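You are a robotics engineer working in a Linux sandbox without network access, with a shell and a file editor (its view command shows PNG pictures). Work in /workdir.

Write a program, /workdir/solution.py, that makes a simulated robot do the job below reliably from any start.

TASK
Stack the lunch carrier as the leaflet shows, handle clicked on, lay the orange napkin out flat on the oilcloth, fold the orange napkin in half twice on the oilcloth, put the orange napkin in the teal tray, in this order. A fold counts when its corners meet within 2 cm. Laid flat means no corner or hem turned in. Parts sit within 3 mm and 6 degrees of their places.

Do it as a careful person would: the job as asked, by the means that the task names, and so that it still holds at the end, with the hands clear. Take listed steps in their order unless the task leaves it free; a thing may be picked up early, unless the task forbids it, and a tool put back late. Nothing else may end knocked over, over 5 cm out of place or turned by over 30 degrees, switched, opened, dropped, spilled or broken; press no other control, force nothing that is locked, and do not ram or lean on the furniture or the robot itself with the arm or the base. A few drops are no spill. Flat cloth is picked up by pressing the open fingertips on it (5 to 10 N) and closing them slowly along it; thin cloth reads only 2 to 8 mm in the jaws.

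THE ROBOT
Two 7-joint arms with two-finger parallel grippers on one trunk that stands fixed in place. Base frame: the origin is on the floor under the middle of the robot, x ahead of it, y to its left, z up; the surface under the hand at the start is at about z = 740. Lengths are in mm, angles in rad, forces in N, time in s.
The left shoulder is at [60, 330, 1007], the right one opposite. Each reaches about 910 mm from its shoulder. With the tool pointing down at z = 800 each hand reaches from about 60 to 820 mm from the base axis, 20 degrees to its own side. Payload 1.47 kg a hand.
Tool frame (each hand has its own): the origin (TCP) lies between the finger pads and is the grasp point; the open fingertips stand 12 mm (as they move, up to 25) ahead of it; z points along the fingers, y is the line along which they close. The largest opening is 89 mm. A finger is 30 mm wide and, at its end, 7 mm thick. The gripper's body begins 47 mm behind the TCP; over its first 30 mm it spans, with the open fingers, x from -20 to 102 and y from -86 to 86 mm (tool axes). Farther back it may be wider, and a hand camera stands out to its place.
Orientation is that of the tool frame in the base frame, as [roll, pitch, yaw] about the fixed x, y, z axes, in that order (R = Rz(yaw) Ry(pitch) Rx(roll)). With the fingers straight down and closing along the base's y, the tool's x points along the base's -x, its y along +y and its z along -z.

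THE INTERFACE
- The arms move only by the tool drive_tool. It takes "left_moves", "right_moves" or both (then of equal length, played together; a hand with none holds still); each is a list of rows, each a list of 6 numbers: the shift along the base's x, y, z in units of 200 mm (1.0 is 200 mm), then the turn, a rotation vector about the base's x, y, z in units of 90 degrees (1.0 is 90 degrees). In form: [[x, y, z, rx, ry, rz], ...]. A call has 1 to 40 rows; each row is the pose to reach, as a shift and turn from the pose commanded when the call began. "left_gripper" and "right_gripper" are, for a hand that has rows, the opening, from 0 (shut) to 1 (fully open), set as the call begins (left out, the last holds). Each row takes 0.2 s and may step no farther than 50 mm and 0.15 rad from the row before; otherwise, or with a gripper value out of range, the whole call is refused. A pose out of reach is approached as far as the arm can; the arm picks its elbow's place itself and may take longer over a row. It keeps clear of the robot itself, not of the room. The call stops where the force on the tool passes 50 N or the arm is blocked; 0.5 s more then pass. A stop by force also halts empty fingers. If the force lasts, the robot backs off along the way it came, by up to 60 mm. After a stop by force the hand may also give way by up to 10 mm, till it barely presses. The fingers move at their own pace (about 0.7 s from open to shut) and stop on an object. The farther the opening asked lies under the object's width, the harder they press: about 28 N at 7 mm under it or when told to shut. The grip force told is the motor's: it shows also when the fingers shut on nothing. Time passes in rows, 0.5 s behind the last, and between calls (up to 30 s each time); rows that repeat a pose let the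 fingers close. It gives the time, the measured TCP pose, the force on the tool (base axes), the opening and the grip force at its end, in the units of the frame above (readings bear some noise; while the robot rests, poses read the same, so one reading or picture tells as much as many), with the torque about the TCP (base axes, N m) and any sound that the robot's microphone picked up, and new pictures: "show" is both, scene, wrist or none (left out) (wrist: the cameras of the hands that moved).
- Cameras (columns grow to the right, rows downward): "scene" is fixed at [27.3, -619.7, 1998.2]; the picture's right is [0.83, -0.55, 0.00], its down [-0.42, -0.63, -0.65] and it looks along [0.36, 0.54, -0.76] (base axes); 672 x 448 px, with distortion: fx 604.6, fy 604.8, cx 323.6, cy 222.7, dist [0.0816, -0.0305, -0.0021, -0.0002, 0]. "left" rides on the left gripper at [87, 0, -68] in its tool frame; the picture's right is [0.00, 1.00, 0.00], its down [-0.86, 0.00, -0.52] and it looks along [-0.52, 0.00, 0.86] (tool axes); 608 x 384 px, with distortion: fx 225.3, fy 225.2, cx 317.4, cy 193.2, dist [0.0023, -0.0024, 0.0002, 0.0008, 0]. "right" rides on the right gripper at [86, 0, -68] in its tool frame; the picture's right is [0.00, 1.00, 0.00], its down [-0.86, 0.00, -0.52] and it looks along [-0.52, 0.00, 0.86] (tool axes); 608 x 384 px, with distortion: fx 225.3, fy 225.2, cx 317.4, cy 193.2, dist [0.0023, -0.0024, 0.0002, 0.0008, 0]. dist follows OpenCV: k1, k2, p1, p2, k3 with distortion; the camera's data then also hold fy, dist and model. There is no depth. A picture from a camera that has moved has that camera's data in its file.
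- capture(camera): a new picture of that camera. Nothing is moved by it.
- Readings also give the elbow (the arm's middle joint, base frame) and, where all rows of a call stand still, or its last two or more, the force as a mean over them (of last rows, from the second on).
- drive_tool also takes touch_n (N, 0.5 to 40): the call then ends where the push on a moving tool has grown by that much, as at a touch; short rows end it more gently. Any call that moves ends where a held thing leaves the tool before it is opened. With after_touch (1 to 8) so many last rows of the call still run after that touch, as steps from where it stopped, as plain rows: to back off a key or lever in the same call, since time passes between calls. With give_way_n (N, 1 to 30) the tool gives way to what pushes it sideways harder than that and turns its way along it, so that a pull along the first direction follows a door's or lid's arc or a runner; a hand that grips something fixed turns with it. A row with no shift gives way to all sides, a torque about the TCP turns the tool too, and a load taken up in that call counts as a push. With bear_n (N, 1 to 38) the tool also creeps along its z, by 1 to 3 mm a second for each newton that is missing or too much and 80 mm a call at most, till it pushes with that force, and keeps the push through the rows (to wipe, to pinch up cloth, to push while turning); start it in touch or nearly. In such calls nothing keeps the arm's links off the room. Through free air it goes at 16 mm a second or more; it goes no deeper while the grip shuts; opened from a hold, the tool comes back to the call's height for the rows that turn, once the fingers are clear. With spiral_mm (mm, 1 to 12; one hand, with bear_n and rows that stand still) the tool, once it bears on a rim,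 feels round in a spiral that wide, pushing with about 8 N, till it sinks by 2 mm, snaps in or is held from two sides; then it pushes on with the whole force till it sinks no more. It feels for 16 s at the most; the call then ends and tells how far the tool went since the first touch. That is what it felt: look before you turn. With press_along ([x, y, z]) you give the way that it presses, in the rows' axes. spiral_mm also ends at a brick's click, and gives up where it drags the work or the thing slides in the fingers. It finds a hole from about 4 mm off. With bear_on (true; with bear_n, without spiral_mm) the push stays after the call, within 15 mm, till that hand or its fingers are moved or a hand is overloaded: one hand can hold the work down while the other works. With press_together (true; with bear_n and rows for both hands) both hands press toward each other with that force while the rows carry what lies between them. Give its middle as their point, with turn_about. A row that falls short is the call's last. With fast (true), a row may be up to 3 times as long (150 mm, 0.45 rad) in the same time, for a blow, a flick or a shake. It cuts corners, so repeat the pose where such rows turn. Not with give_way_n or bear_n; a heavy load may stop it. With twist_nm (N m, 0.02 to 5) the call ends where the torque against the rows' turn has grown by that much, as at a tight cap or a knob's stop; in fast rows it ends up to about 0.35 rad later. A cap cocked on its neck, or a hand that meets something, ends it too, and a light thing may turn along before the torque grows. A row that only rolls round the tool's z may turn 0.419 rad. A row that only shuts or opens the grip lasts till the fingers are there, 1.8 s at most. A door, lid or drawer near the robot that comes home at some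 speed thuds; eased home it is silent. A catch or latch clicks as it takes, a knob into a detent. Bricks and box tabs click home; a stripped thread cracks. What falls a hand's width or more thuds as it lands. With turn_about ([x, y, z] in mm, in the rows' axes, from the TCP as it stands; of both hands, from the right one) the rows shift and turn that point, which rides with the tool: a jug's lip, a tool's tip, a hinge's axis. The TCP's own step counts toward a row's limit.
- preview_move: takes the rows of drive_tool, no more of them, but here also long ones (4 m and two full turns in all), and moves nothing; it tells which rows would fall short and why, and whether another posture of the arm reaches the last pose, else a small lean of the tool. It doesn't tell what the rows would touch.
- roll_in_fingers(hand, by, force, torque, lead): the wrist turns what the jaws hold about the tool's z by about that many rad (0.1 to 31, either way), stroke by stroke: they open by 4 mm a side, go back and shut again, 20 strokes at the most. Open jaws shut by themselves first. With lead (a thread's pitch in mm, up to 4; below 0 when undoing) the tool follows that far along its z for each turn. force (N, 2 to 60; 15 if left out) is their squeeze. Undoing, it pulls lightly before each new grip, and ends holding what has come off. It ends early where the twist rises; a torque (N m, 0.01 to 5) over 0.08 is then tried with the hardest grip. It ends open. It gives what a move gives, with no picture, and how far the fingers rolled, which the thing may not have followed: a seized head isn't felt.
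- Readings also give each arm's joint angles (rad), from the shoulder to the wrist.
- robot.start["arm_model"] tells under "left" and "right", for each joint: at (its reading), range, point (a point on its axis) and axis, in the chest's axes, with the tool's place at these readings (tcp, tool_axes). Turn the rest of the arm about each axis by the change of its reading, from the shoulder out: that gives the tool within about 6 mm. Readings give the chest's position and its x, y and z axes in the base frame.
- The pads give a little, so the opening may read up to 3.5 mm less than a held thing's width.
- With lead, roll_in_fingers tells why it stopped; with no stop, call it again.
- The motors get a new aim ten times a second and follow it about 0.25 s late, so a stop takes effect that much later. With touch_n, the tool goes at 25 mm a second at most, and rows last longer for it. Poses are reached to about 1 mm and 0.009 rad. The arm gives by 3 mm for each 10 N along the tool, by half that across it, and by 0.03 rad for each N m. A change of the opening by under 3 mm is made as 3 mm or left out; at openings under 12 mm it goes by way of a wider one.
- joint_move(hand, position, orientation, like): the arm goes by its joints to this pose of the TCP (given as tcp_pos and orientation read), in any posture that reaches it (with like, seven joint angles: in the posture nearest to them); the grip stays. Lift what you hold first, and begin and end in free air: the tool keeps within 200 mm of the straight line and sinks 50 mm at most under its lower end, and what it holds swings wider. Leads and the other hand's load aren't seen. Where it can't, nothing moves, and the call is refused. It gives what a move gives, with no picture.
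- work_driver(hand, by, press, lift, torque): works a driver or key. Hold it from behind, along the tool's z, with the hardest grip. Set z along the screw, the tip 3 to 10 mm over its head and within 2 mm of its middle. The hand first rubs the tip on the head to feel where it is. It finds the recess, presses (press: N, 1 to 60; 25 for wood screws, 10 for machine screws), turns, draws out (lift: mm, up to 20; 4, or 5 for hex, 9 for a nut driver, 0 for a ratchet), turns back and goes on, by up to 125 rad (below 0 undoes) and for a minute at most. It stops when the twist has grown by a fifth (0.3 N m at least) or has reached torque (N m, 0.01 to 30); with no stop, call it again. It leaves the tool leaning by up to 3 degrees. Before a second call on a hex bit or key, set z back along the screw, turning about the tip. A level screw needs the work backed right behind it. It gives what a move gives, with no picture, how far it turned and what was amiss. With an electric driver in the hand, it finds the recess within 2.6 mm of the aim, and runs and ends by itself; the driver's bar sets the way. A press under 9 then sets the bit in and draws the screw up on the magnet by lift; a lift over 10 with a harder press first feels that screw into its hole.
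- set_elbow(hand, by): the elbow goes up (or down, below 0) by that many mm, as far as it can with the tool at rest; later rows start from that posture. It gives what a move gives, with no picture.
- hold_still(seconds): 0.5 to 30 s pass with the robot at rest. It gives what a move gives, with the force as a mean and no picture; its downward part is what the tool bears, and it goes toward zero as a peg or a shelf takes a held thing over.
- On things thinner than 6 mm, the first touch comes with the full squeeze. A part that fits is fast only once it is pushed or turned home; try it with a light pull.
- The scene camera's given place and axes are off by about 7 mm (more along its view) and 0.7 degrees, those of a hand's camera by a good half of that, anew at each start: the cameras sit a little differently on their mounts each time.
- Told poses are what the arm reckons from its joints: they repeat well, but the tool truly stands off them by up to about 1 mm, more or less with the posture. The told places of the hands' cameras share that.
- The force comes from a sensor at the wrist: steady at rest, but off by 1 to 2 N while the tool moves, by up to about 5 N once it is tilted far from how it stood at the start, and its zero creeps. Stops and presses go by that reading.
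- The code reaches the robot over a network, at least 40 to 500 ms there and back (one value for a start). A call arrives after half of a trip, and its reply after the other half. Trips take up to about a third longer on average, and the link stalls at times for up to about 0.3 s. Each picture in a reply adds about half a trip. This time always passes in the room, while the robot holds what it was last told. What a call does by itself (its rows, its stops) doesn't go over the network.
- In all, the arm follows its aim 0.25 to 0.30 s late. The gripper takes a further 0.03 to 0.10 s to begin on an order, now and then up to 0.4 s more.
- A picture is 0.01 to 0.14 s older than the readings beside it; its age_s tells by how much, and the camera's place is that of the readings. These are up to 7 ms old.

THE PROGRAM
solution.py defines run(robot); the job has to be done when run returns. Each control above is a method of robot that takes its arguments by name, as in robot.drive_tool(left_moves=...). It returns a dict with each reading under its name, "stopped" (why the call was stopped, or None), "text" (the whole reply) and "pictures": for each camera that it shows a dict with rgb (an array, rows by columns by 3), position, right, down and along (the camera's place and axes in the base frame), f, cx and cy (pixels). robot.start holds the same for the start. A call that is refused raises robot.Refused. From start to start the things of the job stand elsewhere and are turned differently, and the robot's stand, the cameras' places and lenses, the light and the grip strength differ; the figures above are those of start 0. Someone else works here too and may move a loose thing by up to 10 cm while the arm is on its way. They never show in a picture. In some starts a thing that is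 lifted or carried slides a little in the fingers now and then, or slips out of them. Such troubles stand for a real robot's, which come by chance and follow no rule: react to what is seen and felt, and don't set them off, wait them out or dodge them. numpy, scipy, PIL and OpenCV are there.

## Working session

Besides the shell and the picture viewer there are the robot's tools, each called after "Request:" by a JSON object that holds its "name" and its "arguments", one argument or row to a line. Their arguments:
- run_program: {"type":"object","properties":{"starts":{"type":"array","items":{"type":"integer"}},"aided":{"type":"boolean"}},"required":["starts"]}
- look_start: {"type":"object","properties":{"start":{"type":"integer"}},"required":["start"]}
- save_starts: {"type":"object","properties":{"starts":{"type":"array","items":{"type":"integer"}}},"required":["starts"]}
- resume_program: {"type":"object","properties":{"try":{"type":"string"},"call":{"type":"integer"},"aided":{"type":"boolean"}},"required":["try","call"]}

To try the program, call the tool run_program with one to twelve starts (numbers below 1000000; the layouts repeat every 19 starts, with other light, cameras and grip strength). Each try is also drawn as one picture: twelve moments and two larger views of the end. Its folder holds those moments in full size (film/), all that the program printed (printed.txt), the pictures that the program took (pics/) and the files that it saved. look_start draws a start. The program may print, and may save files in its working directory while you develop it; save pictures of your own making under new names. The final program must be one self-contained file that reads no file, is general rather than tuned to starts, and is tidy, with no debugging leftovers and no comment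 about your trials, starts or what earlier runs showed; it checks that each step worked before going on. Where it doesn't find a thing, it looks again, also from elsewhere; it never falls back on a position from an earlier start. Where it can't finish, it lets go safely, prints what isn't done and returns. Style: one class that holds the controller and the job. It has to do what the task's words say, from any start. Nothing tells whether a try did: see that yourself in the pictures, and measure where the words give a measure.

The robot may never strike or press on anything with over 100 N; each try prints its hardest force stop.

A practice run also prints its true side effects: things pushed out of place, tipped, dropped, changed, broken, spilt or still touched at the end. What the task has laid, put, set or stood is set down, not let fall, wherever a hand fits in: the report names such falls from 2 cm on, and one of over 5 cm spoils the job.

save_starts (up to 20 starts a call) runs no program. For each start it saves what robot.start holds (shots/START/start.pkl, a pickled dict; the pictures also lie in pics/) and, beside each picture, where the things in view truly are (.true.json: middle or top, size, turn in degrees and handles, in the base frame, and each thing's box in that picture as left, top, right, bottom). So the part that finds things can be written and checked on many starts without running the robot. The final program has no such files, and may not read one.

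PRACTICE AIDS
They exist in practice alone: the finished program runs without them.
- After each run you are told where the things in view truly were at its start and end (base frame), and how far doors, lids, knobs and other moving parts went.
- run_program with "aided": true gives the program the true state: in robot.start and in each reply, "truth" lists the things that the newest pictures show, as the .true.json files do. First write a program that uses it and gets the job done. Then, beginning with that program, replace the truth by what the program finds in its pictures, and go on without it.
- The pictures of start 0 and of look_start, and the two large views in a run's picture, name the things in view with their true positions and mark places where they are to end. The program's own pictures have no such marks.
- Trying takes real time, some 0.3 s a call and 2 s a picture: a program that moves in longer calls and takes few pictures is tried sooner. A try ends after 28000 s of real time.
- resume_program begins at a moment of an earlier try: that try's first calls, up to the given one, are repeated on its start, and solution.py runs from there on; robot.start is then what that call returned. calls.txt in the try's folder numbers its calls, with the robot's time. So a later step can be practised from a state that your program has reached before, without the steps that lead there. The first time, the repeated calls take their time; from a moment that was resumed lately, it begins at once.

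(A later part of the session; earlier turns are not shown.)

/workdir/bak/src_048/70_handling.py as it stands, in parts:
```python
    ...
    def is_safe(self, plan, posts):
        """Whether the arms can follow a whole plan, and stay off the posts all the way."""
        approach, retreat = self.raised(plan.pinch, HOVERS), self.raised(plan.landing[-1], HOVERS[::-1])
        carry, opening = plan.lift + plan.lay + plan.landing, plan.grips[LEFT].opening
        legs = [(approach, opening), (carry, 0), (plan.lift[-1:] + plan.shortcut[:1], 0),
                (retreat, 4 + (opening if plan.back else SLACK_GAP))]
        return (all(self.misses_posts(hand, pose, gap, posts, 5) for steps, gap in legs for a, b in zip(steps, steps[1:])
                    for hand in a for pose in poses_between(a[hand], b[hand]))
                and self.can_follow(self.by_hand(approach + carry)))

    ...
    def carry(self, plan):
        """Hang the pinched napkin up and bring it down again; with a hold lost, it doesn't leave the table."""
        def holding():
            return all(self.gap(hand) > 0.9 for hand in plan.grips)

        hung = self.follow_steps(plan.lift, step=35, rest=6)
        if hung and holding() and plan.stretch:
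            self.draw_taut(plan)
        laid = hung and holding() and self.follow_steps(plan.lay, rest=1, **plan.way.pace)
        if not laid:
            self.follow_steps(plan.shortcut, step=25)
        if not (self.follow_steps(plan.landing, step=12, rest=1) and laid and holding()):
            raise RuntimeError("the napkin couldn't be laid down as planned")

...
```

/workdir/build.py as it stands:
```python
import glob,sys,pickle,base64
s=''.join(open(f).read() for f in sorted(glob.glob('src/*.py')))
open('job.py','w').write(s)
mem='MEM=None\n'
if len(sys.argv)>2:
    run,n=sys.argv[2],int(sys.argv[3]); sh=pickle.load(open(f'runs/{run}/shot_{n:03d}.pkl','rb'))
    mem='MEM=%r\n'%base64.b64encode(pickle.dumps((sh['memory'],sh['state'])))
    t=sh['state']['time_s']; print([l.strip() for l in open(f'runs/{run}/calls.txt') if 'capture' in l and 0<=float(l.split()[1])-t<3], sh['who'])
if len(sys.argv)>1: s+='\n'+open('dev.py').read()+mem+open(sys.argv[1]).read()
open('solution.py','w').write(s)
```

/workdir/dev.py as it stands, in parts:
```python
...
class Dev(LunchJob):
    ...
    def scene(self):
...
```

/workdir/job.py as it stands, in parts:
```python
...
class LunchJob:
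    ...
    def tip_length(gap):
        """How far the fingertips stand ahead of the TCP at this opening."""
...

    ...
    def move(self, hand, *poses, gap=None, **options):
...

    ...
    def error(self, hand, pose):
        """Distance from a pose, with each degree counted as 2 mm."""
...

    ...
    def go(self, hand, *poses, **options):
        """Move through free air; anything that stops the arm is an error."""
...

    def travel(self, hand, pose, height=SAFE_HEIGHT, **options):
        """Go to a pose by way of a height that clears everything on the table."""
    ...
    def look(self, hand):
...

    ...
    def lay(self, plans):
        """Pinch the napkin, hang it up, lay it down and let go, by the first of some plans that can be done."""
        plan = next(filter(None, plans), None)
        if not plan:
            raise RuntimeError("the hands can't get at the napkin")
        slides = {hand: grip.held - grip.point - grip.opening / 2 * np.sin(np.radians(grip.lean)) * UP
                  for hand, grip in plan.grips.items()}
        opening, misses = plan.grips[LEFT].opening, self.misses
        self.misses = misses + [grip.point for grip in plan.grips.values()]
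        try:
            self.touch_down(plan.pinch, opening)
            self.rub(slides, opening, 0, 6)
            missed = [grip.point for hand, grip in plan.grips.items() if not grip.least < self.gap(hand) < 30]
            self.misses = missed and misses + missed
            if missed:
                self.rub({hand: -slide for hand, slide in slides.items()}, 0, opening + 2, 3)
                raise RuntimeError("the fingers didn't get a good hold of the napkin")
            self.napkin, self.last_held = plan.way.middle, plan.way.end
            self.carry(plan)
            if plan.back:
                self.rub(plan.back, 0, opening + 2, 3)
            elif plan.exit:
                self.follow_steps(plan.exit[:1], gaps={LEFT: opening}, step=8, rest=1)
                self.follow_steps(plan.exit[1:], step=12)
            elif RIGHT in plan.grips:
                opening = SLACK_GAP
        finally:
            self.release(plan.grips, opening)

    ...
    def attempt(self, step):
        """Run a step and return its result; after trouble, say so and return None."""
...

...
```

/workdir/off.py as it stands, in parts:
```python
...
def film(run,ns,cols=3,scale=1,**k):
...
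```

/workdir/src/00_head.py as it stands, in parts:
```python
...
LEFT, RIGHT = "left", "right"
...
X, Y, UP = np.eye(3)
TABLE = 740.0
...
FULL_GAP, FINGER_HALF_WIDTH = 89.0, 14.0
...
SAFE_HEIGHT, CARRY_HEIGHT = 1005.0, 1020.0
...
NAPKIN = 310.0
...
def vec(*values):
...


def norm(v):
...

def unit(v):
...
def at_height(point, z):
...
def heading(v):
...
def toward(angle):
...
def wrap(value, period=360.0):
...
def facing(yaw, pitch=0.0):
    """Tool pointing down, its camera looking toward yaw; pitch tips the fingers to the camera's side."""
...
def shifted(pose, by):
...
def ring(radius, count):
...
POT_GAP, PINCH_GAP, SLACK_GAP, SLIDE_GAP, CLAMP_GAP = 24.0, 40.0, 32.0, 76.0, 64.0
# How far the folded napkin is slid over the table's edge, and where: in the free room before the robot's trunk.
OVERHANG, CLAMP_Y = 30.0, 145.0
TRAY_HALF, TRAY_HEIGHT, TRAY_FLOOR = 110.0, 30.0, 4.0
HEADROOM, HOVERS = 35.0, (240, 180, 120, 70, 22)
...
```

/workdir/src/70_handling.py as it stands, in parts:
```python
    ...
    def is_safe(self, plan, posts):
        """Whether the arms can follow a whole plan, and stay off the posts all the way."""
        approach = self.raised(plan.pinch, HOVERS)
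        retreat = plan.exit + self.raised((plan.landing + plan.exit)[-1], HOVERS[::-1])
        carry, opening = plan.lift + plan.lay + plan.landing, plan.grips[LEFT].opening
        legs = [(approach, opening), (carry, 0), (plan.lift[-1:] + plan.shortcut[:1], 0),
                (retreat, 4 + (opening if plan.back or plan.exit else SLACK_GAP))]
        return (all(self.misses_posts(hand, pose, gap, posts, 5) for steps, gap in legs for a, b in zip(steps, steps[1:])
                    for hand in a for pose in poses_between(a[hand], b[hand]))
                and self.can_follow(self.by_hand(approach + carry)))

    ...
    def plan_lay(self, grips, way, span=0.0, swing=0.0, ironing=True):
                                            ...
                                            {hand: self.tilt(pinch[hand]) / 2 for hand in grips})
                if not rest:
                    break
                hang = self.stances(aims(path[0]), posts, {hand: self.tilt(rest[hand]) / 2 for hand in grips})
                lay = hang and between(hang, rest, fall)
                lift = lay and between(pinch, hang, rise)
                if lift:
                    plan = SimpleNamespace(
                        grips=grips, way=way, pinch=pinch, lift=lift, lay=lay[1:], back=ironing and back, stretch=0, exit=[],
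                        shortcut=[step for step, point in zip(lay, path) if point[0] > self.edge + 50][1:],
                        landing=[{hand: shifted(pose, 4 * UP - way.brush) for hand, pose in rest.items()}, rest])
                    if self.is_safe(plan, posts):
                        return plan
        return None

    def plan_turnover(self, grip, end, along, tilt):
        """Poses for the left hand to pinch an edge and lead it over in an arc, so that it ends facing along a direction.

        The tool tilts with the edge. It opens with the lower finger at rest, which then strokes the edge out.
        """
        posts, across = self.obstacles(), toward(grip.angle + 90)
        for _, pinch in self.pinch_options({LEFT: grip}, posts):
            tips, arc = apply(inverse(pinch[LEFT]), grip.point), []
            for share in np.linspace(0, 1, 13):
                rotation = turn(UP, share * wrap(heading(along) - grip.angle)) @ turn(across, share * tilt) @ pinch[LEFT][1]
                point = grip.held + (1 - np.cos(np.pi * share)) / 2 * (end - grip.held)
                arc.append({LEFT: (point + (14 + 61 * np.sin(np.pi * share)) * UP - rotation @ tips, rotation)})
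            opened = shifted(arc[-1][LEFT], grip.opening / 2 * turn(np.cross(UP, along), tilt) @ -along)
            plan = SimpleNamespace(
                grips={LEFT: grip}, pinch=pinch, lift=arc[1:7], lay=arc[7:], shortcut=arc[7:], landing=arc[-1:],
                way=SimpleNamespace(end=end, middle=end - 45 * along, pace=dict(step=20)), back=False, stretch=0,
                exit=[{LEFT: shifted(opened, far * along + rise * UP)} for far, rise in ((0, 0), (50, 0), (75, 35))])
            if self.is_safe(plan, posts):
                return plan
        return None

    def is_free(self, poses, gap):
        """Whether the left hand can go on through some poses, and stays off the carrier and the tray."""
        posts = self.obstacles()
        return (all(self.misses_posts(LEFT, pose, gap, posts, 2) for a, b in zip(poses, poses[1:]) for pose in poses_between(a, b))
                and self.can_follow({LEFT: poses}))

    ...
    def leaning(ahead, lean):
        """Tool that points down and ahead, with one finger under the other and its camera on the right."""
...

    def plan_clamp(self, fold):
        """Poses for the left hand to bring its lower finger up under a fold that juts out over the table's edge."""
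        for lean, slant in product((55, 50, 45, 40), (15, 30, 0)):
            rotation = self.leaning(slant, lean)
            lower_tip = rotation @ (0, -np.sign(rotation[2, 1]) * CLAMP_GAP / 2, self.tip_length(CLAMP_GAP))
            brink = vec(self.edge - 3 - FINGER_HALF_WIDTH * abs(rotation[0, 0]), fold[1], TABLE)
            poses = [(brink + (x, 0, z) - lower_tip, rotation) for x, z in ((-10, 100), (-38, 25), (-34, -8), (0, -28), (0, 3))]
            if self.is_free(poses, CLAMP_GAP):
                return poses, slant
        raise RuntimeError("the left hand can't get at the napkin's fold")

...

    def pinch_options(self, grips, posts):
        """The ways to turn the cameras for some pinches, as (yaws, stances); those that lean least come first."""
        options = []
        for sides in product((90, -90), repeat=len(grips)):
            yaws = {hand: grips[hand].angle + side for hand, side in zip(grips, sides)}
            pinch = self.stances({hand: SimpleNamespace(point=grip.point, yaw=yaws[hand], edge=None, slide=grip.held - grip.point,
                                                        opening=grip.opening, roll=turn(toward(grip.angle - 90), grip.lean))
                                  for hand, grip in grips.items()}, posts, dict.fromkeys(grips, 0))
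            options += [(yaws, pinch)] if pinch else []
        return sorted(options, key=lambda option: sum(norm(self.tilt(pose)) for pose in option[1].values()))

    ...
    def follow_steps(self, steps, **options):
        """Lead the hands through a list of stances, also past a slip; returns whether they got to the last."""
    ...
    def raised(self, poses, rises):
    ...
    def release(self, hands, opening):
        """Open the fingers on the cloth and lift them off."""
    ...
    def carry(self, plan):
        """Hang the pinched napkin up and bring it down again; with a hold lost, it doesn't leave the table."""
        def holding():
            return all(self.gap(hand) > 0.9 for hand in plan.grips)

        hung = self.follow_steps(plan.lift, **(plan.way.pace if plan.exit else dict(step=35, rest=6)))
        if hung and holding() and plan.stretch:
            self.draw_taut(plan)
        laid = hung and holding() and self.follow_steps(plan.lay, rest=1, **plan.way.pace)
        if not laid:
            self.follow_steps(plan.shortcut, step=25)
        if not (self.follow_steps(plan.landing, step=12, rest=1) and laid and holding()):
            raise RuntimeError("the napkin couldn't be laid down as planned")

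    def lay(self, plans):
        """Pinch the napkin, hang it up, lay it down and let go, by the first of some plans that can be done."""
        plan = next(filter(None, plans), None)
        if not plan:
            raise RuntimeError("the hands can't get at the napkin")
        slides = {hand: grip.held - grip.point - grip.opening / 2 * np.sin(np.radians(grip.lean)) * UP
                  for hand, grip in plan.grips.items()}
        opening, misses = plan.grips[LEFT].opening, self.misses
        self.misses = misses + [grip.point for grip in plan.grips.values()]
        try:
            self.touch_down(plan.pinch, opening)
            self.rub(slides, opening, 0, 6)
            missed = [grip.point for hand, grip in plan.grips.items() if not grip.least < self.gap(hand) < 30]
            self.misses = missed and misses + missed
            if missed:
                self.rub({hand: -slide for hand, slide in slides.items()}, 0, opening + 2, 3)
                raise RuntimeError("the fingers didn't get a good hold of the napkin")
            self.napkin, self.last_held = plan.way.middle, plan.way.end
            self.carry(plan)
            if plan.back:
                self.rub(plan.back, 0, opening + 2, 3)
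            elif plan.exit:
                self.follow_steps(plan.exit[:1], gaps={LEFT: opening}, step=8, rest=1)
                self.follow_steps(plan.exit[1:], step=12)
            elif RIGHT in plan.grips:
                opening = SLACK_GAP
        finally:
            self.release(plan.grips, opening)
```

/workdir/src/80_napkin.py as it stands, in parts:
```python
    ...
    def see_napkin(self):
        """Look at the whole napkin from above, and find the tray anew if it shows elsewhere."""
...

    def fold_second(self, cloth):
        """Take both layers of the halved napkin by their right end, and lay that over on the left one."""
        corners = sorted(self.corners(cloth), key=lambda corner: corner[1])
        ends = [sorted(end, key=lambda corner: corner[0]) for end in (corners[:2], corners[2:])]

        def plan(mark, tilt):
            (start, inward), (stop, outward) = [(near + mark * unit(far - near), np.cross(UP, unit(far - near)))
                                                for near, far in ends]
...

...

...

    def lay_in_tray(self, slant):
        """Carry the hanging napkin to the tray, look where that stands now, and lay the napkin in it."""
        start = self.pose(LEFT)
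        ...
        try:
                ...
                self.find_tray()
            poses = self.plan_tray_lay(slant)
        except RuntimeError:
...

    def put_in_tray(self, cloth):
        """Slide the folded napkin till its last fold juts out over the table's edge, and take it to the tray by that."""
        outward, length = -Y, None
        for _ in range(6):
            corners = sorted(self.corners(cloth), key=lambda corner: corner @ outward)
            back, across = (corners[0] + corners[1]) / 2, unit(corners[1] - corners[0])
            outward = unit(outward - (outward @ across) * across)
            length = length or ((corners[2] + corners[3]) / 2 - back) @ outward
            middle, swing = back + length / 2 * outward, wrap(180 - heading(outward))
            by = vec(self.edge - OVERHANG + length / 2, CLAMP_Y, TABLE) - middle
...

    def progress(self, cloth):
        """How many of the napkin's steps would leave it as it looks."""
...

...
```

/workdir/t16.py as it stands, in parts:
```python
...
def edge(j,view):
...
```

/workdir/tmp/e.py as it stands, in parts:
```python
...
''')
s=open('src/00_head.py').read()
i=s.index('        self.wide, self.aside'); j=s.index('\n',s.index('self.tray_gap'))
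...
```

View /workdir/tmp/a.png

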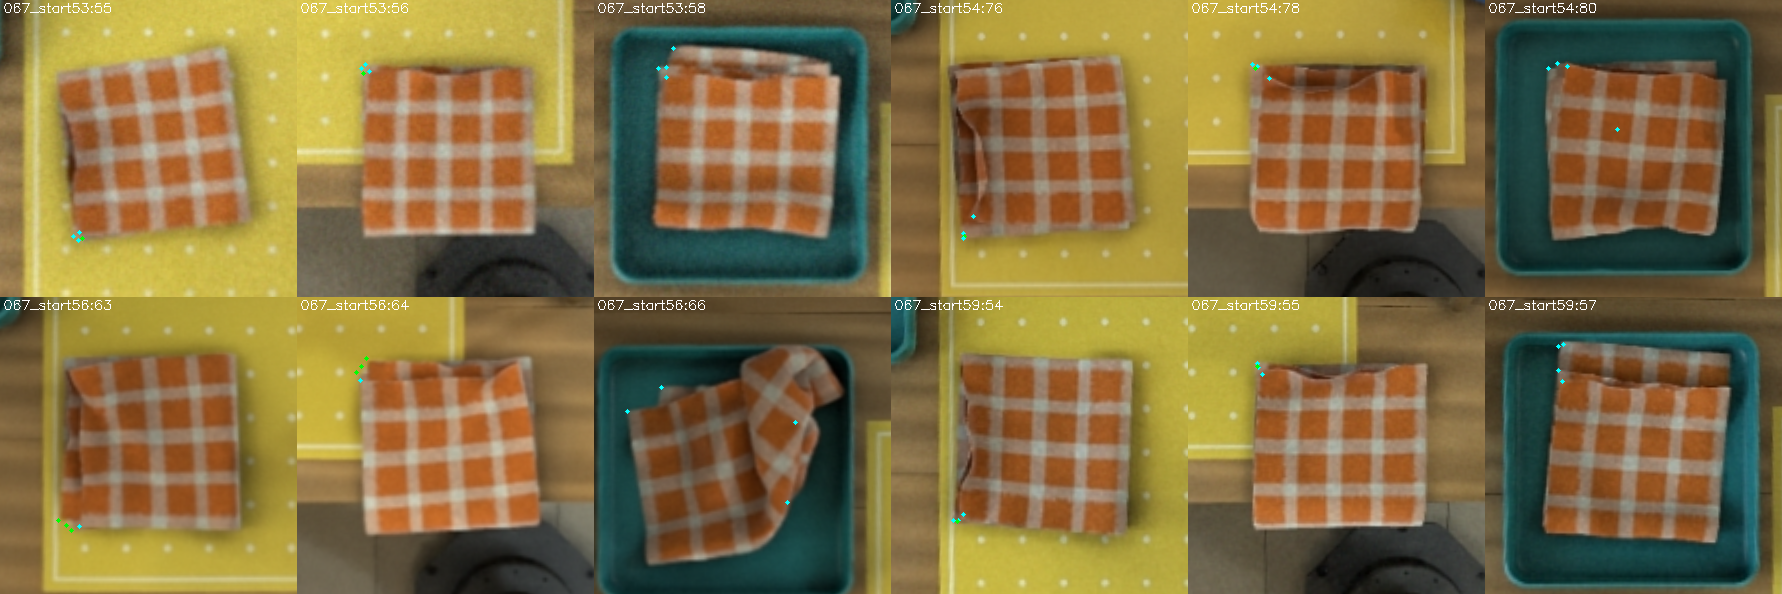

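```bash
cd /workdir && python -c "
import pickle,glob
s=pickle.load(open(glob.glob('shots/*/start.pkl')[0],'rb'))
for k,v in s['arm_model']['left'].items(): print(k,v)
" | cut -c1-900; cat fk.py | head -40; J=1 W=250 ./lg 067_start65 540 648 | grep -v LOOK | grep "clamp\|follow_steps\|lay_in" | sed -e 's/F \[[^]]*\]//' | head -24
```

```text
at [-0.6915, -0.32603, 0.18884, 2.13576, 0.06248, 1.32697, 2.61782]
range [[-3.05433, 3.05433], [-2.02458, 2.05949], [-3.05433, 3.05433], [-0.05236, 3.15905], [-3.05433, 3.05433], [-1.65806, 3.10669], [-3.05433, 3.05433]]
point [[60.0, 330.0, 0.0], [60.0, 330.0, 0.0], [-12.3, 270.2, 277.6], [31.6, 293.7, 294.1], [337.4, 466.3, 286.4], [337.4, 466.3, 286.4], [403.1, 504.5, 189.4]]
axis [[0.0, 0.0, -1.0], [-0.6377, 0.7703, 0.0], [0.2467, 0.2042, -0.9473], [-0.4895, 0.87, 0.0601], [-0.8385, -0.4884, 0.2415], [-0.5034, 0.864, -0.0004], [-0.0002, 0.0004, 1.0]]
slides [False, False, False, False, False, False, False]
tcp [403.1, 504.4, 39.6]
tool_axes [[-1.0, -0.0038, -0.0002], [-0.0038, 1.0, -0.0004], [0.0002, -0.0004, -1.0]]
from off import *
import re
st=pickle.load(open('shots/0/start.pkl','rb')); M=st['arm_model']
def fk(h,a):
    js=[dict(point=p,axis=a,at=t) for p,a,t in zip(M[h]['point'],M[h]['axis'],M[h]['at'])]; T=(np.zeros(3),np.eye(3)); pts=[]; ax=[]
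    for q,x in zip(js,a):
        p=vec(*q['point']); pts.append(apply(T,p)); ax.append(T[1]@vec(*q['axis'])); R=turn(vec(*q['axis']),np.degrees(x-q['at'])); T=chain(T,(p-R@p,R))
    return np.array(pts+[apply(T,vec(*M[h]['tcp']))])+(0,0,1007), np.array(ax)
def joints(run):
    cur={}
    for l in open(f'runs/{run}/log.txt'):
        m=re.match(r'\[(\d+)\] (\S+) ([lr]) .* j \[([^]]*)\]',l)
        if m:
            cur[LEFT if m[3]=='l' else RIGHT]=[float(x) for x in m[4].split()]
            yield int(m[1]),m[2],m[3],dict(cur),l
[540] release/follow_steps l 10 [620.4 351.7 1005.3]  gap 36.0 j [-0.122 0.300 0.096 1.546 -0.023 1.306 1.548] q [-2.218, -2.221, 0.02]
[540] release/follow_steps r 10 [593.8 67.2 1004.7]  gap 36.0 j [0.391 0.874 0.635 0.737 -0.473 1.632 -0.770] q [-2.218, -2.223, 0.002]
[554] touch_down/follow_steps l 15 [582.2 78.8 786.2]  gap 43.5 j [0.185 0.618 0.304 1.756 -0.244 0.808 0.567] q [-3.137, 0.06, 0.005]
[564] carry/follow_steps l 12 [586.8 233.8 833. ]  gap 4.4 j [-0.419 0.443 0.515 1.974 0.253 0.789 -0.168] q [2.751, -0.054, -0.014]
[567] carry/follow_steps l 12 [593.2 360.4 771.1]  gap 4.4 j [-0.745 0.791 0.510 1.733 0.433 1.042 -0.648] q [2.356, -0.052, -0.024]
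[568] carry/follow_steps l 2 [593.1 360.2 771.1]  gap 4.4 j [-0.745 0.789 0.510 1.733 0.431 1.042 -0.646] q [2.356, -0.052, -0.024]
[570] lay/follow_steps l 4 [592.2 344.8 786.7]  gap 44.5 j [-0.759 0.752 0.553 1.770 0.431 1.030 -0.613] q [2.356, -0.052, -0.024]
[572] lay/follow_steps l 9 [595.6 419.8 821.3]  gap 44.5 j [-0.824 0.761 0.506 1.604 0.382 1.230 -0.621] q [2.356, -0.052, -0.025]
[574] release/follow_steps l 2 [595.5 419.9 821.7]  gap 48.3 j [-0.824 0.761 0.506 1.604 0.382 1.230 -0.623] q [2.356, -0.052, -0.024]
[576] release/follow_steps l 5 [596.2 418.6 1004.5]  gap 48.3 j [-0.852 0.550 0.548 1.407 0.443 1.581 -0.443] q [2.353, -0.056, -0.027]
[588] touch_down/follow_steps l 24 [592.2 299.2 786.5]  gap 76.5 j [0.063 0.461 -0.005 1.983 0.000 0.695 -1.562] q [-2.166, 2.272, 0.0]
[600] release/follow_steps l 2 [399.3 145.1 758.3]  gap 80.9 j [0.063 0.185 0.410 2.555 -0.192 0.419 -2.496] q [-0.003, 3.137, 0.003]
[602] release/follow_steps l 10 [398.4 145.2 1003.2]  gap 80.2 j [0.073 -0.333 0.380 2.248 0.124 1.203 -2.747] q [-0.006, 3.137, 0.006]
[616] clamp/travel l 15 [411. 147. 1003.5]  gap 64.3 j [0.368 -0.267 0.099 2.211 0.033 1.201 -0.862] q [2.484, -1.916, -0.005]
[620] put_in_tray/clamp l 10 [306.7 146.8 800.8]  gap 64.3 j [0.520 -0.068 0.656 2.885 -1.461 0.915 1.178] q [-1.809, 1.388, -0.715]
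[623] put_in_tray/clamp l 13 [345.1 147.6 779.3]  gap 64.3 j [0.445 0.110 0.571 2.803 -1.689 0.967 1.258] q [-1.81, 1.387, -0.717]
[625] clamp/set_gap l 4 [345. 147.7 779.1]  gap 3.7 j [0.445 0.110 0.571 2.803 -1.689 0.965 1.257] q [-1.81, 1.388, -0.714]
[627] put_in_tray/clamp l 8 [400. 146.7 963.9]  gap 3.1 j [0.667 -0.436 -0.049 2.548 -0.386 0.841 -0.459] q [-2.261, 1.738, -0.303]
[631] put_in_tray/lay_in_tray l 17 [609.7 538.5 1003.7]  gap 3.1 j [0.565 0.243 -1.016 1.878 0.351 0.813 -1.913] q [-2.261, 1.738, -0.303]
[635] put_in_tray/lay_in_tray l 13 [840.3 534.3 906.3]  gap 3.1 j [0.072 0.915 -0.433 1.279 1.063 0.274 -2.379] q [-1.858, 1.546, -0.675]
[644] put_in_tray/lay_in_tray l 14 [681.2 535.8 780.9]  gap 3.1 {'touch_n': 4} j [0.089 0.717 -0.394 1.819 1.143 0.258 -2.597] q [-2.083, 1.726, -0.458]
[646] lay_in_tray/set_gap l 3 [681.2 535.8 780.8]  gap 43.5 j [0.089 0.719 -0.394 1.819 1.143 0.258 -2.597] q [-2.083, 1.726, -0.458]
[648] put_in_tray/lay_in_tray l 8 [640.9 535.2 882.3]  gap 43.2 j [0.286 0.422 -0.637 2.025 0.880 0.360 -2.400] q [-2.082, 1.729, -0.459]
```

```bash
cd /workdir && python - <<'E'
p='src/70_handling.py'; s=open(p).read()
a=s.index('    def plan_turnover('); b=s.index('    def is_free(')
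s=s[:a]+s[b:]
a=s.index('    def plan_clamp('); b=s.index('    def pinch_options(')
s=s[:a]+'''    def at_finger(self, tip, rotation, gap):
        """The tool pose that puts the tip of the lower finger at a point."""
        return tip - rotation @ (0, -np.sign(rotation[2, 1]) * gap / 2, self.tip_length(gap)), rotation

    def plan_clamp(self, side, ahead):
        """How the left hand brings its lower finger up under the middle of a side that juts out over the table's edge.

        The plan has the poses, the place of the fingertip, and how deep the jaws then hold the cloth.
        """
        along = toward(ahead)
        depth = (self.edge - 3 - FINGER_HALF_WIDTH * abs(along[1]) - side[0]) / along[0]
        tip = side + depth * along + 3 * UP
        for lean in (55, 50, 45, 40):
            poses = [self.at_finger(tip + far * along + rise * UP, self.leaning(ahead, lean), CLAMP_GAP)
                     for far, rise in ((-10, 100), (-40, 22), (-36, -12), (0, -32), (0, 0))]
            if self.is_free(poses, CLAMP_GAP):
                return SimpleNamespace(poses=poses, tip=tip, depth=depth, ahead=ahead, lean=lean)
        raise RuntimeError("the left hand can't get under the napkin")

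    def plan_turnover(self, clamp, far_end):
        """Poses that lead the clamped end of the napkin over in an arc onto its far end, open, and back off there."""
        along = toward(clamp.ahead)
        stop = far_end - (clamp.depth + TURN_SHORT) * along + 14 * UP
        for tilt in (45, 38, 30, 22):
            arc = [self.at_finger(clamp.tip + (1 - np.cos(np.pi * share)) / 2 * (stop - clamp.tip) + 85 * np.sin(np.pi * share) * UP,
                                  self.leaning(clamp.ahead, clamp.lean - share * (clamp.lean + tilt)), 0)
                   for share in np.linspace(0, 1, 13)[1:]]
            away = [self.at_finger(stop + far * along + rise * UP, arc[-1][1], PINCH_GAP)
                    for far, rise in ((0, 0), (40, 0), (45, 50))]
            if self.is_free(arc + away, PINCH_GAP):
                return SimpleNamespace(arc=arc, away=away, stop=stop, tilt=tilt)
        raise RuntimeError("the left hand can't turn the napkin over")

    def plan_tray_lay(self, depth):
        """Poses that draw the hanging napkin's lower end over the tray's far rim, lay it down, and back off."""
        def pose(far, rise, steeper):
            rotation = self.leaning(heading(along), lean + steeper)
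            tips = self.tray[0] + (far + depth + 5 - NAPKIN / 4) * along + (TRAY_FLOOR + rise) * UP
            return tips - self.tip_length(0) * rotation[:, 2], rotation

        sides = sorted(ring(1, 4) @ self.tray[1].T, key=lambda side: -side @ X)
        for along, lean, far in product(sides[:3], (30, 20), (165, 135)):
            poses = [pose(*step) for step in ((far, 200, 18), (far, 148, 18), (0, 17, 0), (-24, 50, 0), (-40, 120, 0))]
            if self.is_free(poses[:3], 0) and self.is_free(poses[2:], PINCH_GAP + 4):
                return poses
        raise RuntimeError("the left hand can't get at the tray")

'''+s[b:]
s=s.replace('''        retreat = plan.exit + self.raised((plan.landing + plan.exit)[-1], HOVERS[::-1])
''','''        retreat = self.raised(plan.landing[-1], HOVERS[::-1])
''').replace("(opening if plan.back or plan.exit else SLACK_GAP)","(opening if plan.back else SLACK_GAP)").replace("stretch=0, exit=[],","stretch=0,")
s=s.replace("self.follow_steps(plan.lift, **(plan.way.pace if plan.exit else dict(step=35, rest=6)))","self.follow_steps(plan.lift, step=35, rest=6)")
s=s.replace('''            elif plan.exit:
                self.follow_steps(plan.exit[:1], gaps={LEFT: opening}, step=8, rest=1)
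                self.follow_steps(plan.exit[1:], step=12)
''','')
open(p,'w').write(s)

p='src/80_napkin.py'; s=open(p).read()
a=s.index('    def fold_second('); b=s.index('    def lay_in_tray(')
s=s[:a]+'''    def jut_out(self, cloth, outward, y, ahead):
        """Slide the folded napkin till the side that now faces outward juts out over the table's edge, at a y.

        Returns the middles of that side and of the one across from it, which is to lie toward a heading from it.
        """
        length, share = None, cloth.share
        for _ in range(5):
            corners = np.array(sorted(self.corners(cloth), key=lambda corner: corner @ outward))
            back, across = corners[:2].mean(0), unit(corners[1] - corners[0])
            outward = unit(corners[2:].mean(0) - back)
            length = length or (corners[2:].mean(0) - back) @ outward
            middle, swing = back + length / 2 * outward, wrap(ahead + 180 - heading(outward))
            by = vec(self.edge - OVERHANG, y, TABLE) + length / 2 * toward(ahead) - middle
            side = back + length * outward
            if abs(side[0] - self.edge + OVERHANG) < 7 and abs(side[1] - y) < 20 and abs(swing) < 7:
                return side, back
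            self.slide([middle], across, by, swing)
            outward, cloth = -toward(ahead), self.see_napkin()
            if not 0.6 < cloth.share / share < 1.2:
                break
        raise RuntimeError("the folded napkin doesn't slide to the table's edge")

    def clamp(self, plan):
        """Take the jutting side of the napkin by its faces; the lower finger stays where it is as the jaws shut."""
        self.go(LEFT, *plan.poses[:2])
        if not self.move(LEFT, *plan.poses[2:], step=10, rest=1) and self.error(LEFT, plan.poses[-1]) < 5:
            for gap in (44, 26, 12, 0):
                self.move(LEFT, self.at_finger(plan.tip, plan.poses[-1][1], gap), gap=gap, rest=1)
            if 0.9 < self.gap(LEFT) < 14:
                return
        self.move(LEFT, plan.poses[-1], gap=CLAMP_GAP, rest=2)
        self.go(LEFT, *plan.poses[1::-1], step=20)
        raise RuntimeError("the fingers didn't get hold of the napkin's side")

    def plan_edge_hold(self, cloth, outward):
        """Bring a side of the folded napkin over the table's edge; returns a plan to clamp it, and the far side."""
        side, back = self.jut_out(cloth, outward, max(CLAMP_Y, self.oilcloth[0][1] - 120), CLAMP_SLANT)
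        self.travel(LEFT, (at_height(side + 120 * X, SAFE_HEIGHT), facing(105)), gap=CLAMP_GAP)
        return self.plan_clamp(side, heading(back - side)), back

    def fold_second(self, cloth):
        """Take both layers of the halved napkin by one end, and lay that over on the other end."""
        clamp, far_end = self.plan_edge_hold(cloth, -Y)
        turnover = self.plan_turnover(clamp, far_end)
        self.clamp(clamp)
        self.napkin = far_end - NAPKIN / 4 * toward(clamp.ahead)
        try:
            self.go(LEFT, *turnover.arc, step=18, rest=1)
            for gap in (14, 27, PINCH_GAP):
                self.go(LEFT, self.at_finger(turnover.stop, turnover.arc[-1][1], gap), gap=gap, rest=1)
            self.go(LEFT, *turnover.away[1:], step=10)
        finally:
            self.release([LEFT], PINCH_GAP)

'''+s[b:]
s=s.replace("def lay_in_tray(self, slant):","def lay_in_tray(self, depth):").replace("self.plan_tray_lay(slant)","self.plan_tray_lay(depth)")
a=s.index('    def put_in_tray('); b=s.index('    def progress(')
s=s[:a]+'''    def put_in_tray(self, cloth):
        """Take the folded napkin by a side where all its layers end, so that they can't shift, and carry it off."""
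        clamp, _ = self.plan_edge_hold(cloth, toward(CLAMP_SLANT + 90))
        self.clamp(clamp)
        self.go(LEFT, shifted(self.pose(LEFT), (40, 0, 90)),
                (at_height(clamp.tip + 80 * X, TABLE + 225), self.leaning(clamp.ahead, 20)), step=30)
        self.lay_in_tray(clamp.depth)

'''+s[b:]
open(p,'w').write(s)
p='src/00_head.py'; s=open(p).read()
s=s.replace("OVERHANG, CLAMP_Y = 30.0, 145.0","OVERHANG, CLAMP_Y, CLAMP_SLANT = 35.0, 145.0, 15.0\nTURN_SHORT = 4.0")
open(p,'w').write(s)
E
cat > x_d1.py <<'E'
def run(robot):
    j=Dev(robot)
    def cs(O):
        j.scene(); t=j.T['orange napkin']; c=np.array(t['own_corners']); return str((c-O).round().astype(int).tolist()).replace(', ',','),'d',sorted(int(norm(a-b)) for a,b in combinations(c,2)),t['top_z'],t['lies_open'],j.gap(LEFT)
    j.travel(LEFT,(vec(j.edge+85,170,SAFE_HEIGHT),facing(105)),gap=CLAMP_GAP)
    for y in (145,175,200,230):
        out=[]
        for a in (15,25,35):
            try:
                side=vec(j.edge-OVERHANG,y,TABLE); c=j.plan_clamp(side,a); out.append(f'{a}:{c.lean}')
                out[-1]+='/%d'%j.plan_turnover(c,side+312*toward(a)).tilt
            except RuntimeError as e: out.append('X')
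        print(y,*out)
    sl=j.slide
    def slide(*a): sl(*a); print('slid',a[2],round(a[3]),*cs(vec(j.edge,0,TABLE)))
    j.slide=slide; cl=j.clamp
    def clamp(p): cl(p); print('clamped',p.depth,p.lean,p.tip,*cs(p.tip)); j.look(LEFT)
    j.clamp=clamp
    j.attempt(lambda:j.fold_second(j.see_napkin())); print('FOLD',*cs(j.oilcloth[0]))
    c=j.see_napkin(); print(j.progress(c))
    j.attempt(lambda:j.put_in_tray(c)); print('TRAY',*cs(j.tray[0]),j.T['lunch tray']['top'])
    print(j.progress(j.see_napkin()))
E
for r in 51 53 54 56 57 58 59 64 65; do echo $r $(grep -A12 "FOLD fold_first" runs/067_start$r/log.txt | grep "SEEN 2" | sed 's/.*shot//' | tr '\n' ' '); done; python build.py x_d1.py 067_start59 52
```

```text
51 67
53 53
54 55 56 74
56 60
57 58 59 77 78
58 49 76 82
59 53 68
64 56 77
65 45
['335 520.6 s capture'] see_napkin/look_down/look_at
```

```bash
cd /workdir && for a in "51 67" "53 53" "54 55" "56 60" "57 58" "58 49" "64 56" "65 45" "59 53"; do set -- $a; echo $a $(python build.py x_d1.py 067_start$1 $2); done
```

```text
51 67 ['686 1116.5 s capture'] see_napkin/look_down/look_at
53 53 ['328 559.8 s capture'] see_napkin/look_down/look_at
54 55 ['410 728.1 s capture', '411 728.9 s capture', '413 730.3 s capture'] see_napkin/look_down/look_at
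56 60 ['426 854.6 s capture'] see_napkin/look_down/look_at
57 58 ['371 666.6 s capture', '372 667.5 s capture', '374 669.2 s capture'] see_napkin/look_down/look_at
58 49 ['346 641.9 s capture'] see_napkin/look_down/look_at
64 56 ['474 789.6 s capture'] see_napkin/look_down/look_at
65 45 ['307 549.1 s capture'] see_napkin/look_down/look_at
59 53 ['354 560.8 s capture'] see_napkin/look_down/look_at
```

Request:
{"name": "resume_program", "arguments": {
  "try": "067_start59",
  "call": 354,
  "aided": true
}}

```text
start 59: the program ran to its end; ended at 719 s after 113 calls; force stops 0; side effects: none; picture: runs/068_start59/film.png
truly, at the start (base frame, mm): lunch carrier middle [544.0, 35.0, 835.0], turned -94.0 degrees; red lunch pot middle [380.0, 101.0, 767.0], turned -84.0 degrees; yellow lunch pot middle [699.0, 38.0, 767.0], turned -87.0 degrees; carrier lid middle [480.0, -123.0, 754.0], turned -91.0 degrees; lunch spoon middle [637.0, -163.0, 746.0], turned 90.0 degrees; carrier handle middle [698.0, -118.0, 755.0], turned 1.0 degrees; orange napkin middle [401.0, 645.0, 765.0], its own corners [[435.0, 631.0, 740.0], [373.0, 534.0, 741.0], [441.0, 580.0, 765.0], [362.0, 763.0, 744.0]], 18% lying open; oilcloth top [540.0, 320.0, 740.0], turned -90.0 degrees; lunch tray top [690.0, 640.0, 744.0], turned -90.0 degrees; white stave middle [568.0, -423.0, 814.0], turned -90.0 degrees; blue stave middle [568.0, -345.0, 814.0], turned -90.0 degrees; red stave middle [614.0, -423.0, 814.0], turned -90.0 degrees; white stave middle [614.0, -345.0, 814.0], turned -90.0 degrees; red stave middle [568.0, -267.0, 814.0], turned -90.0 degrees; tension hoop middle [444.0, -333.0, 748.0], turned -60.0 degrees; blue stave middle [660.0, -423.0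, 814.0], turned -90.0 degrees
truly, at the end (base frame, mm): lunch carrier middle [545.0, 35.0, 835.0], turned -92.0 degrees; red lunch pot middle [561.0, 36.0, 815.0], turned -92.0 degrees; yellow lunch pot middle [562.0, 36.0, 863.0], turned -92.0 degrees; carrier lid middle [562.0, 37.0, 898.0], turned 18.0 degrees; lunch spoon middle [482.0, 38.0, 819.0], turned -92.0 degrees; carrier handle middle [562.0, 35.0, 932.0], turned 88.0 degrees; orange napkin middle [708.0, 614.0, 757.0], its own corners [[730.0, 670.0, 745.0], [612.0, 698.0, 747.0], [612.0, 698.0, 752.0], [707.0, 651.0, 745.0]], 25% lying open; oilcloth top [540.0, 320.0, 740.0], turned -90.0 degrees; lunch tray top [690.0, 640.0, 744.0], turned -90.0 degrees; white stave middle [568.0, -423.0, 814.0], turned -90.0 degrees; blue stave middle [568.0, -345.0, 814.0], turned -90.0 degrees; tension hoop middle [444.0, -333.0, 748.0], turned -60.0 degrees; drum base middle [544.0, -595.0, 840.0], turned -90.0 degrees; white stave middle [614.0, -345.0, 814.0], turned -90.0 degrees; red stave middle [568.0, -267.0, 814.0], turned -90.0 degrees; red stave middle [660.0, -345.0, 814.0], turned -90.0 degrees
145 15:55 X 25:55/45 35:55/45
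175 15:55/45 25:55/45 35:55/45
200 15:55/45 25:55/45 35:55/45
230 X 25:55/45 35:55/45
slid [-89.9 -98.    0. ] -73 [[243,354,9],[-28,238,-26],[-21,233,-31],[243,355,1]] d [8, 9, 292, 293, 296, 296] 771.0 0.47 79.9
slid [-2.6  4.9  0. ] -6 [[246,352,9],[-25,256,-34],[-18,252,-37],[247,353,1]] d [8, 8, 286, 286, 290, 290] 764.0 0.47 79.9
clamped 28.30605213971798 55 [291.4 204.  743. ] [[253,148,6],[-39,47,-9],[-40,43,-11],[254,149,-2]] d [4, 8, 309, 310, 311, 312] 762.0 0.48 2.4
FOLD [[4,31,10],[3,24,9],[-3,19,17],[5,32,1]] d [7, 9, 11, 11, 15, 22] 771.0 0.26 44.0
3
slid [-147.7  -39.4    0. ] 92 [[-25,275,-43],[-35,272,-25],[-36,267,-16],[-11,275,-47]] d [10, 14, 20, 30, 32, 40] 755.0 0.25 79.9
clamped 29.40934737513448 55 [291.8 208.4 743. ] [[-11,67,-52],[-5,49,-40],[-40,59,1],[3,67,-54]] d [14, 22, 24, 54, 60, 70] 760.0 0.25 2.7
TRAY [[42,32,5],[-76,60,7],[-76,60,12],[19,13,5]] d [5, 29, 106, 106, 121, 121] 798.0 0.25 44.3 [690.0, 640.0, 744.0]
0
```

```bash
cd /workdir && sed -n 140,160p off.py; grep LOOK runs/068_start59/log.txt | cut -c1-70; python -c "
from off import *
film('068_start59',range(1,9),cols=4,scale=0.8)"
```

```text
def story(r,wrist=(),scene=slice(None),cols=4,box=(150,100,330,235),k=2.4):
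    ims=[]
    for f in sorted(glob.glob(f'runs/{r}/pics/*scene.png'))[scene]: ims.append(cv2.resize(cv2.imread(f)[box[1]:box[3],box[0]:box[2]],None,fx=k,fy=k,interpolation=cv2.INTER_CUBIC))
    for n in wrist:
        j,v=L(r,n); ims.append(cv2.resize(bgr(j.shot['pic'])[90:360,130:490],None,fx=1.2,fy=1.2,interpolation=cv2.INTER_CUBIC))
    mont(ims,cols)
[572] LOOK 000 left see_napkin/look_down/look_at
[596] LOOK 001 left see_napkin/look_down/look_at
[612] LOOK 002 left see_napkin/look_down/look_at
[627] LOOK 003 left <lambda>/fold_second/clamp
[647] LOOK 004 left see_napkin/look_down/look_at
[667] LOOK 005 left see_napkin/look_down/look_at
[688] LOOK 006 left <lambda>/put_in_tray/clamp
[695] LOOK 007 left <lambda>/put_in_tray/lay_in_tray
[716] LOOK 008 left see_napkin/look_down/look_at
```

View /workdir/tmp/a.png

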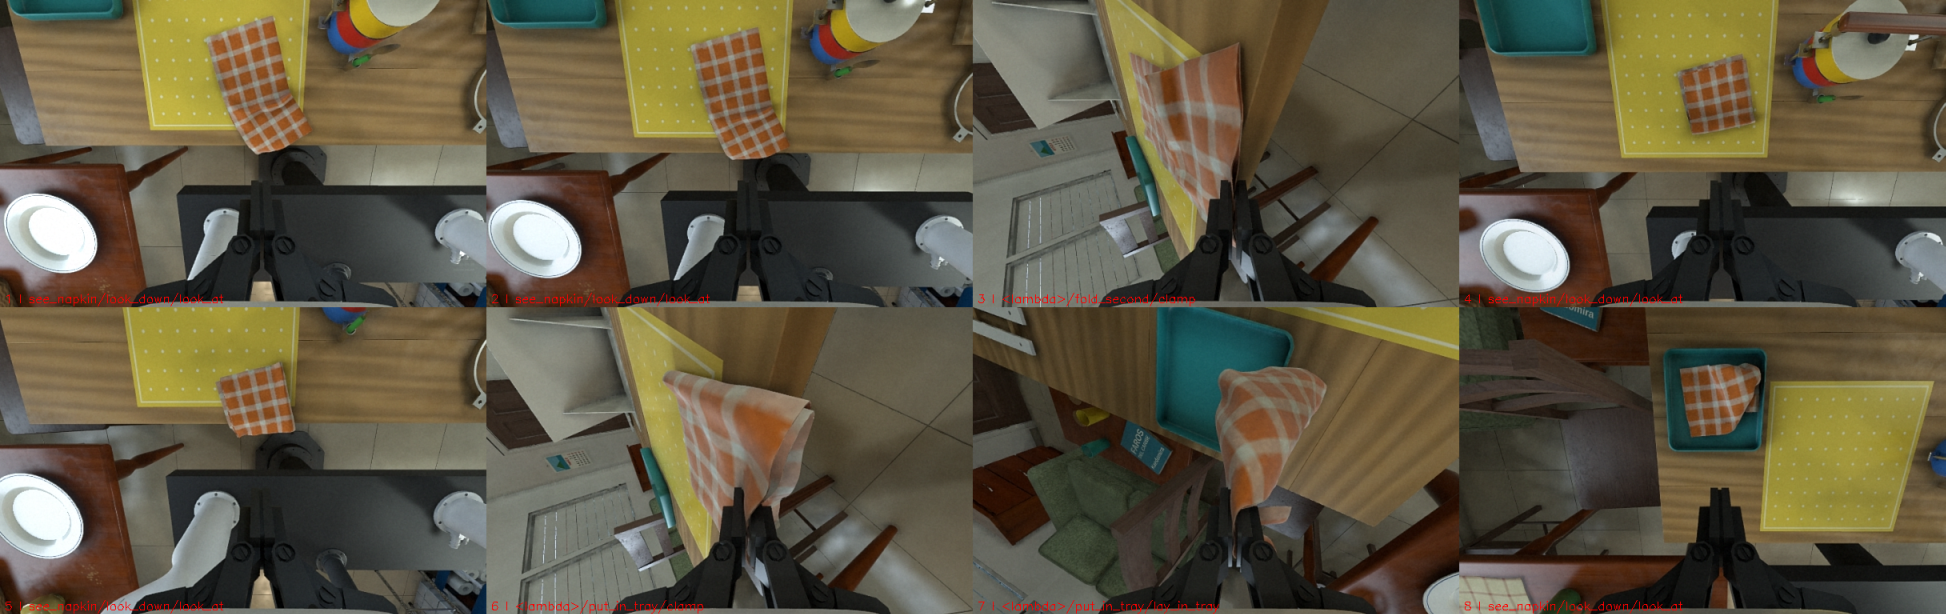

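```bash
cd /workdir && grep -A14 "def fold_second" bak/src_048/80_napkin.py; grep "FOLD fold_second" runs/04[3-9]_start*/log.txt | sed -e 's/runs.//' -e 's/.log.txt//' -e "s/the fingers didn't get a good hold of the napkin/nohold/" | cut -c1-125 | head -30; ls x_*.py | tr '\n' ' '; for d in runs/0[45][0-9]_* runs/06[0-6]_*; do n=$(wc -c < $d/printed.txt); echo -n "${d:5} "; done
```

```text
    def fold_second(self, cloth):
        """Fold the halved napkin along its short middle line; the first fold lies on the far side."""
        middles = self.side_middles(cloth)
        hems, fold = sorted(min((middles[::2], middles[1::2]), key=lambda ends: norm(ends[0] - ends[1])),
                            key=lambda end: end[0])
        self.lay(self.fold_plans(hems, fold, (25, 18), (10, -15)), tent=True)

    def put_in_tray(self, cloth):
        """Scoop the folded napkin up by its last fold, on the far side, and lay it in the tray."""
        self.find_tray()
        middles = self.side_middles(self.see_napkin())
        fold = max(middles, key=lambda middle: middle[0])
        inward = unit(middles.mean(0) - fold)
        grip = self.grip(fold + 2 * inward, inward, lean=20)
        sides = sorted(ring(1, 4) @ self.tray[1].T, key=lambda side: -side @ toward(60))[:2]
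048_start38:[857] FOLD fold_second  l4.1/25 d [3,8,11,12,17,18] top 757 open 0.26 [[-160,-50,2],[-148,-49,6],[-142,-52,1],[-1
048_start39:[884] FOLD fold_second  l3.9/25 !the napkin couldn't be laid down as planned d [3,7,10,29,36,39] top 776 open 0.2
048_start40:[599] FOLD fold_second  l3.6/25 d [4,6,7,21,24,27] top 765 open 0.23 [[-102,-38,0],[-107,-62,1],[-111,-64,2],[-11
048_start41:[550] FOLD fold_second  l3.6/5 d [5,15,18,20,20,22] top 770 open 0.26 [[-129,-53,1],[-132,-58,1],[-120,-74,1],[-1
048_start43:[704] FOLD fold_second  l3.9/14 d [14,18,21,25,37,43] top 766 open 0.27 [[-119,-88,1],[-86,-105,1],[-76,-94,1],[-
048_start43:[1123] FOLD fold_second  l3.9/25 !the napkin couldn't be laid down as planned d [5,16,16,21,21,33] top 763 open 0
048_start44:[658] FOLD fold_second  l5.1/25 !the napkin couldn't be laid down as planned d [4,7,8,15,17,21] top 772 open 0.24
048_start44:[1276] FOLD fold_second  l2.7/25 d [24,122,187,189,297,303] top 779 open 0.38 [[-172,138,22],[-193,131,12],[-9,-1
048_start46:[512] FOLD fold_second  !the hands can't get at the napkin d [6,10,307,313,315,321] top 766 open 0.5 [[-111,146,2
048_start46:[516] FOLD fold_second  !the hands can't get at the napkin d [6,10,307,313,315,321] top 766 open 0.5 [[-111,146,2
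048_start46:[520] FOLD fold_second  !the hands can't get at the napkin d [6,10,307,313,315,321] top 766 open 0.5 [[-111,146,2
048_start46:[618] FOLD fold_second  !the hands can't get at the napkin d [6,13,306,313,315,322] top 769 open 0.5 [[-112,146,2
048_start46:[622] FOLD fold_second  !the hands can't get at the napkin d [6,13,306,313,315,322] top 769 open 0.5 [[-112,146,2
048_start46:[625] FOLD fold_second  !the hands can't get at the napkin d [6,13,306,313,315,322] top 769 open 0.5 [[-112,146,2
048_start46:[1138] FOLD fold_second  !the hands can't get at the napkin d [8,12,307,310,314,317] top 752 open 0.49 [[-106,-16
048_start46:[1142] FOLD fold_second  !the hands can't get at the napkin d [8,12,307,310,314,317] top 752 open 0.49 [[-106,-16
048_start46:[1145] FOLD fold_second  !the hands can't get at the napkin d [8,12,307,310,314,317] top 752 open 0.49 [[-106,-16
048_start47:[480] FOLD fold_second  l2.3/25 d [34,45,50,54,95,95] top 768 open 0.3 [[-155,-42,1],[-128,-20,1],[-180,-4,1],[-2
048_start48:[710] FOLD fold_second  l3.2/20 !the napkin couldn't be laid down as planned d [1,3,4,20,21,21] top 764 open 0.25
048_start49:[803] FOLD fold_second  l5.1/25 d [11,14,17,19,28,36] top 759 open 0.27 [[-118,-61,4],[-100,-69,1],[-83,-72,1],[-
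x_c2.py x_c3.py x_c4.py x_c5.py x_c6.py x_c7.py x_c8.py x_c9.py x_d1.py x_f2.py x_full.py x_par.py x_tr.py 040_start6 041_start19 041_start20 041_start21 041_start23 041_start25 041_start26 041_start27 041_start28 041_start30 041_start32 041_start35 041_start37 042_start6 043_start6 044_start6 045_start6 046_start6 047_start6 048_start38 048_start39 048_start40 048_start41 048_start42 048_start43 048_start44 048_start45 048_start46 048_start47 048_start48 048_start49 049_start41 050_start41 051_start41 052_start41 053_start41 054_start41 055_start41 056_start41 057_start41 058_start41 059_start41 060_start41 061_start41 062_start41 063_start41 064_start41 065_start41 066_start41 
```

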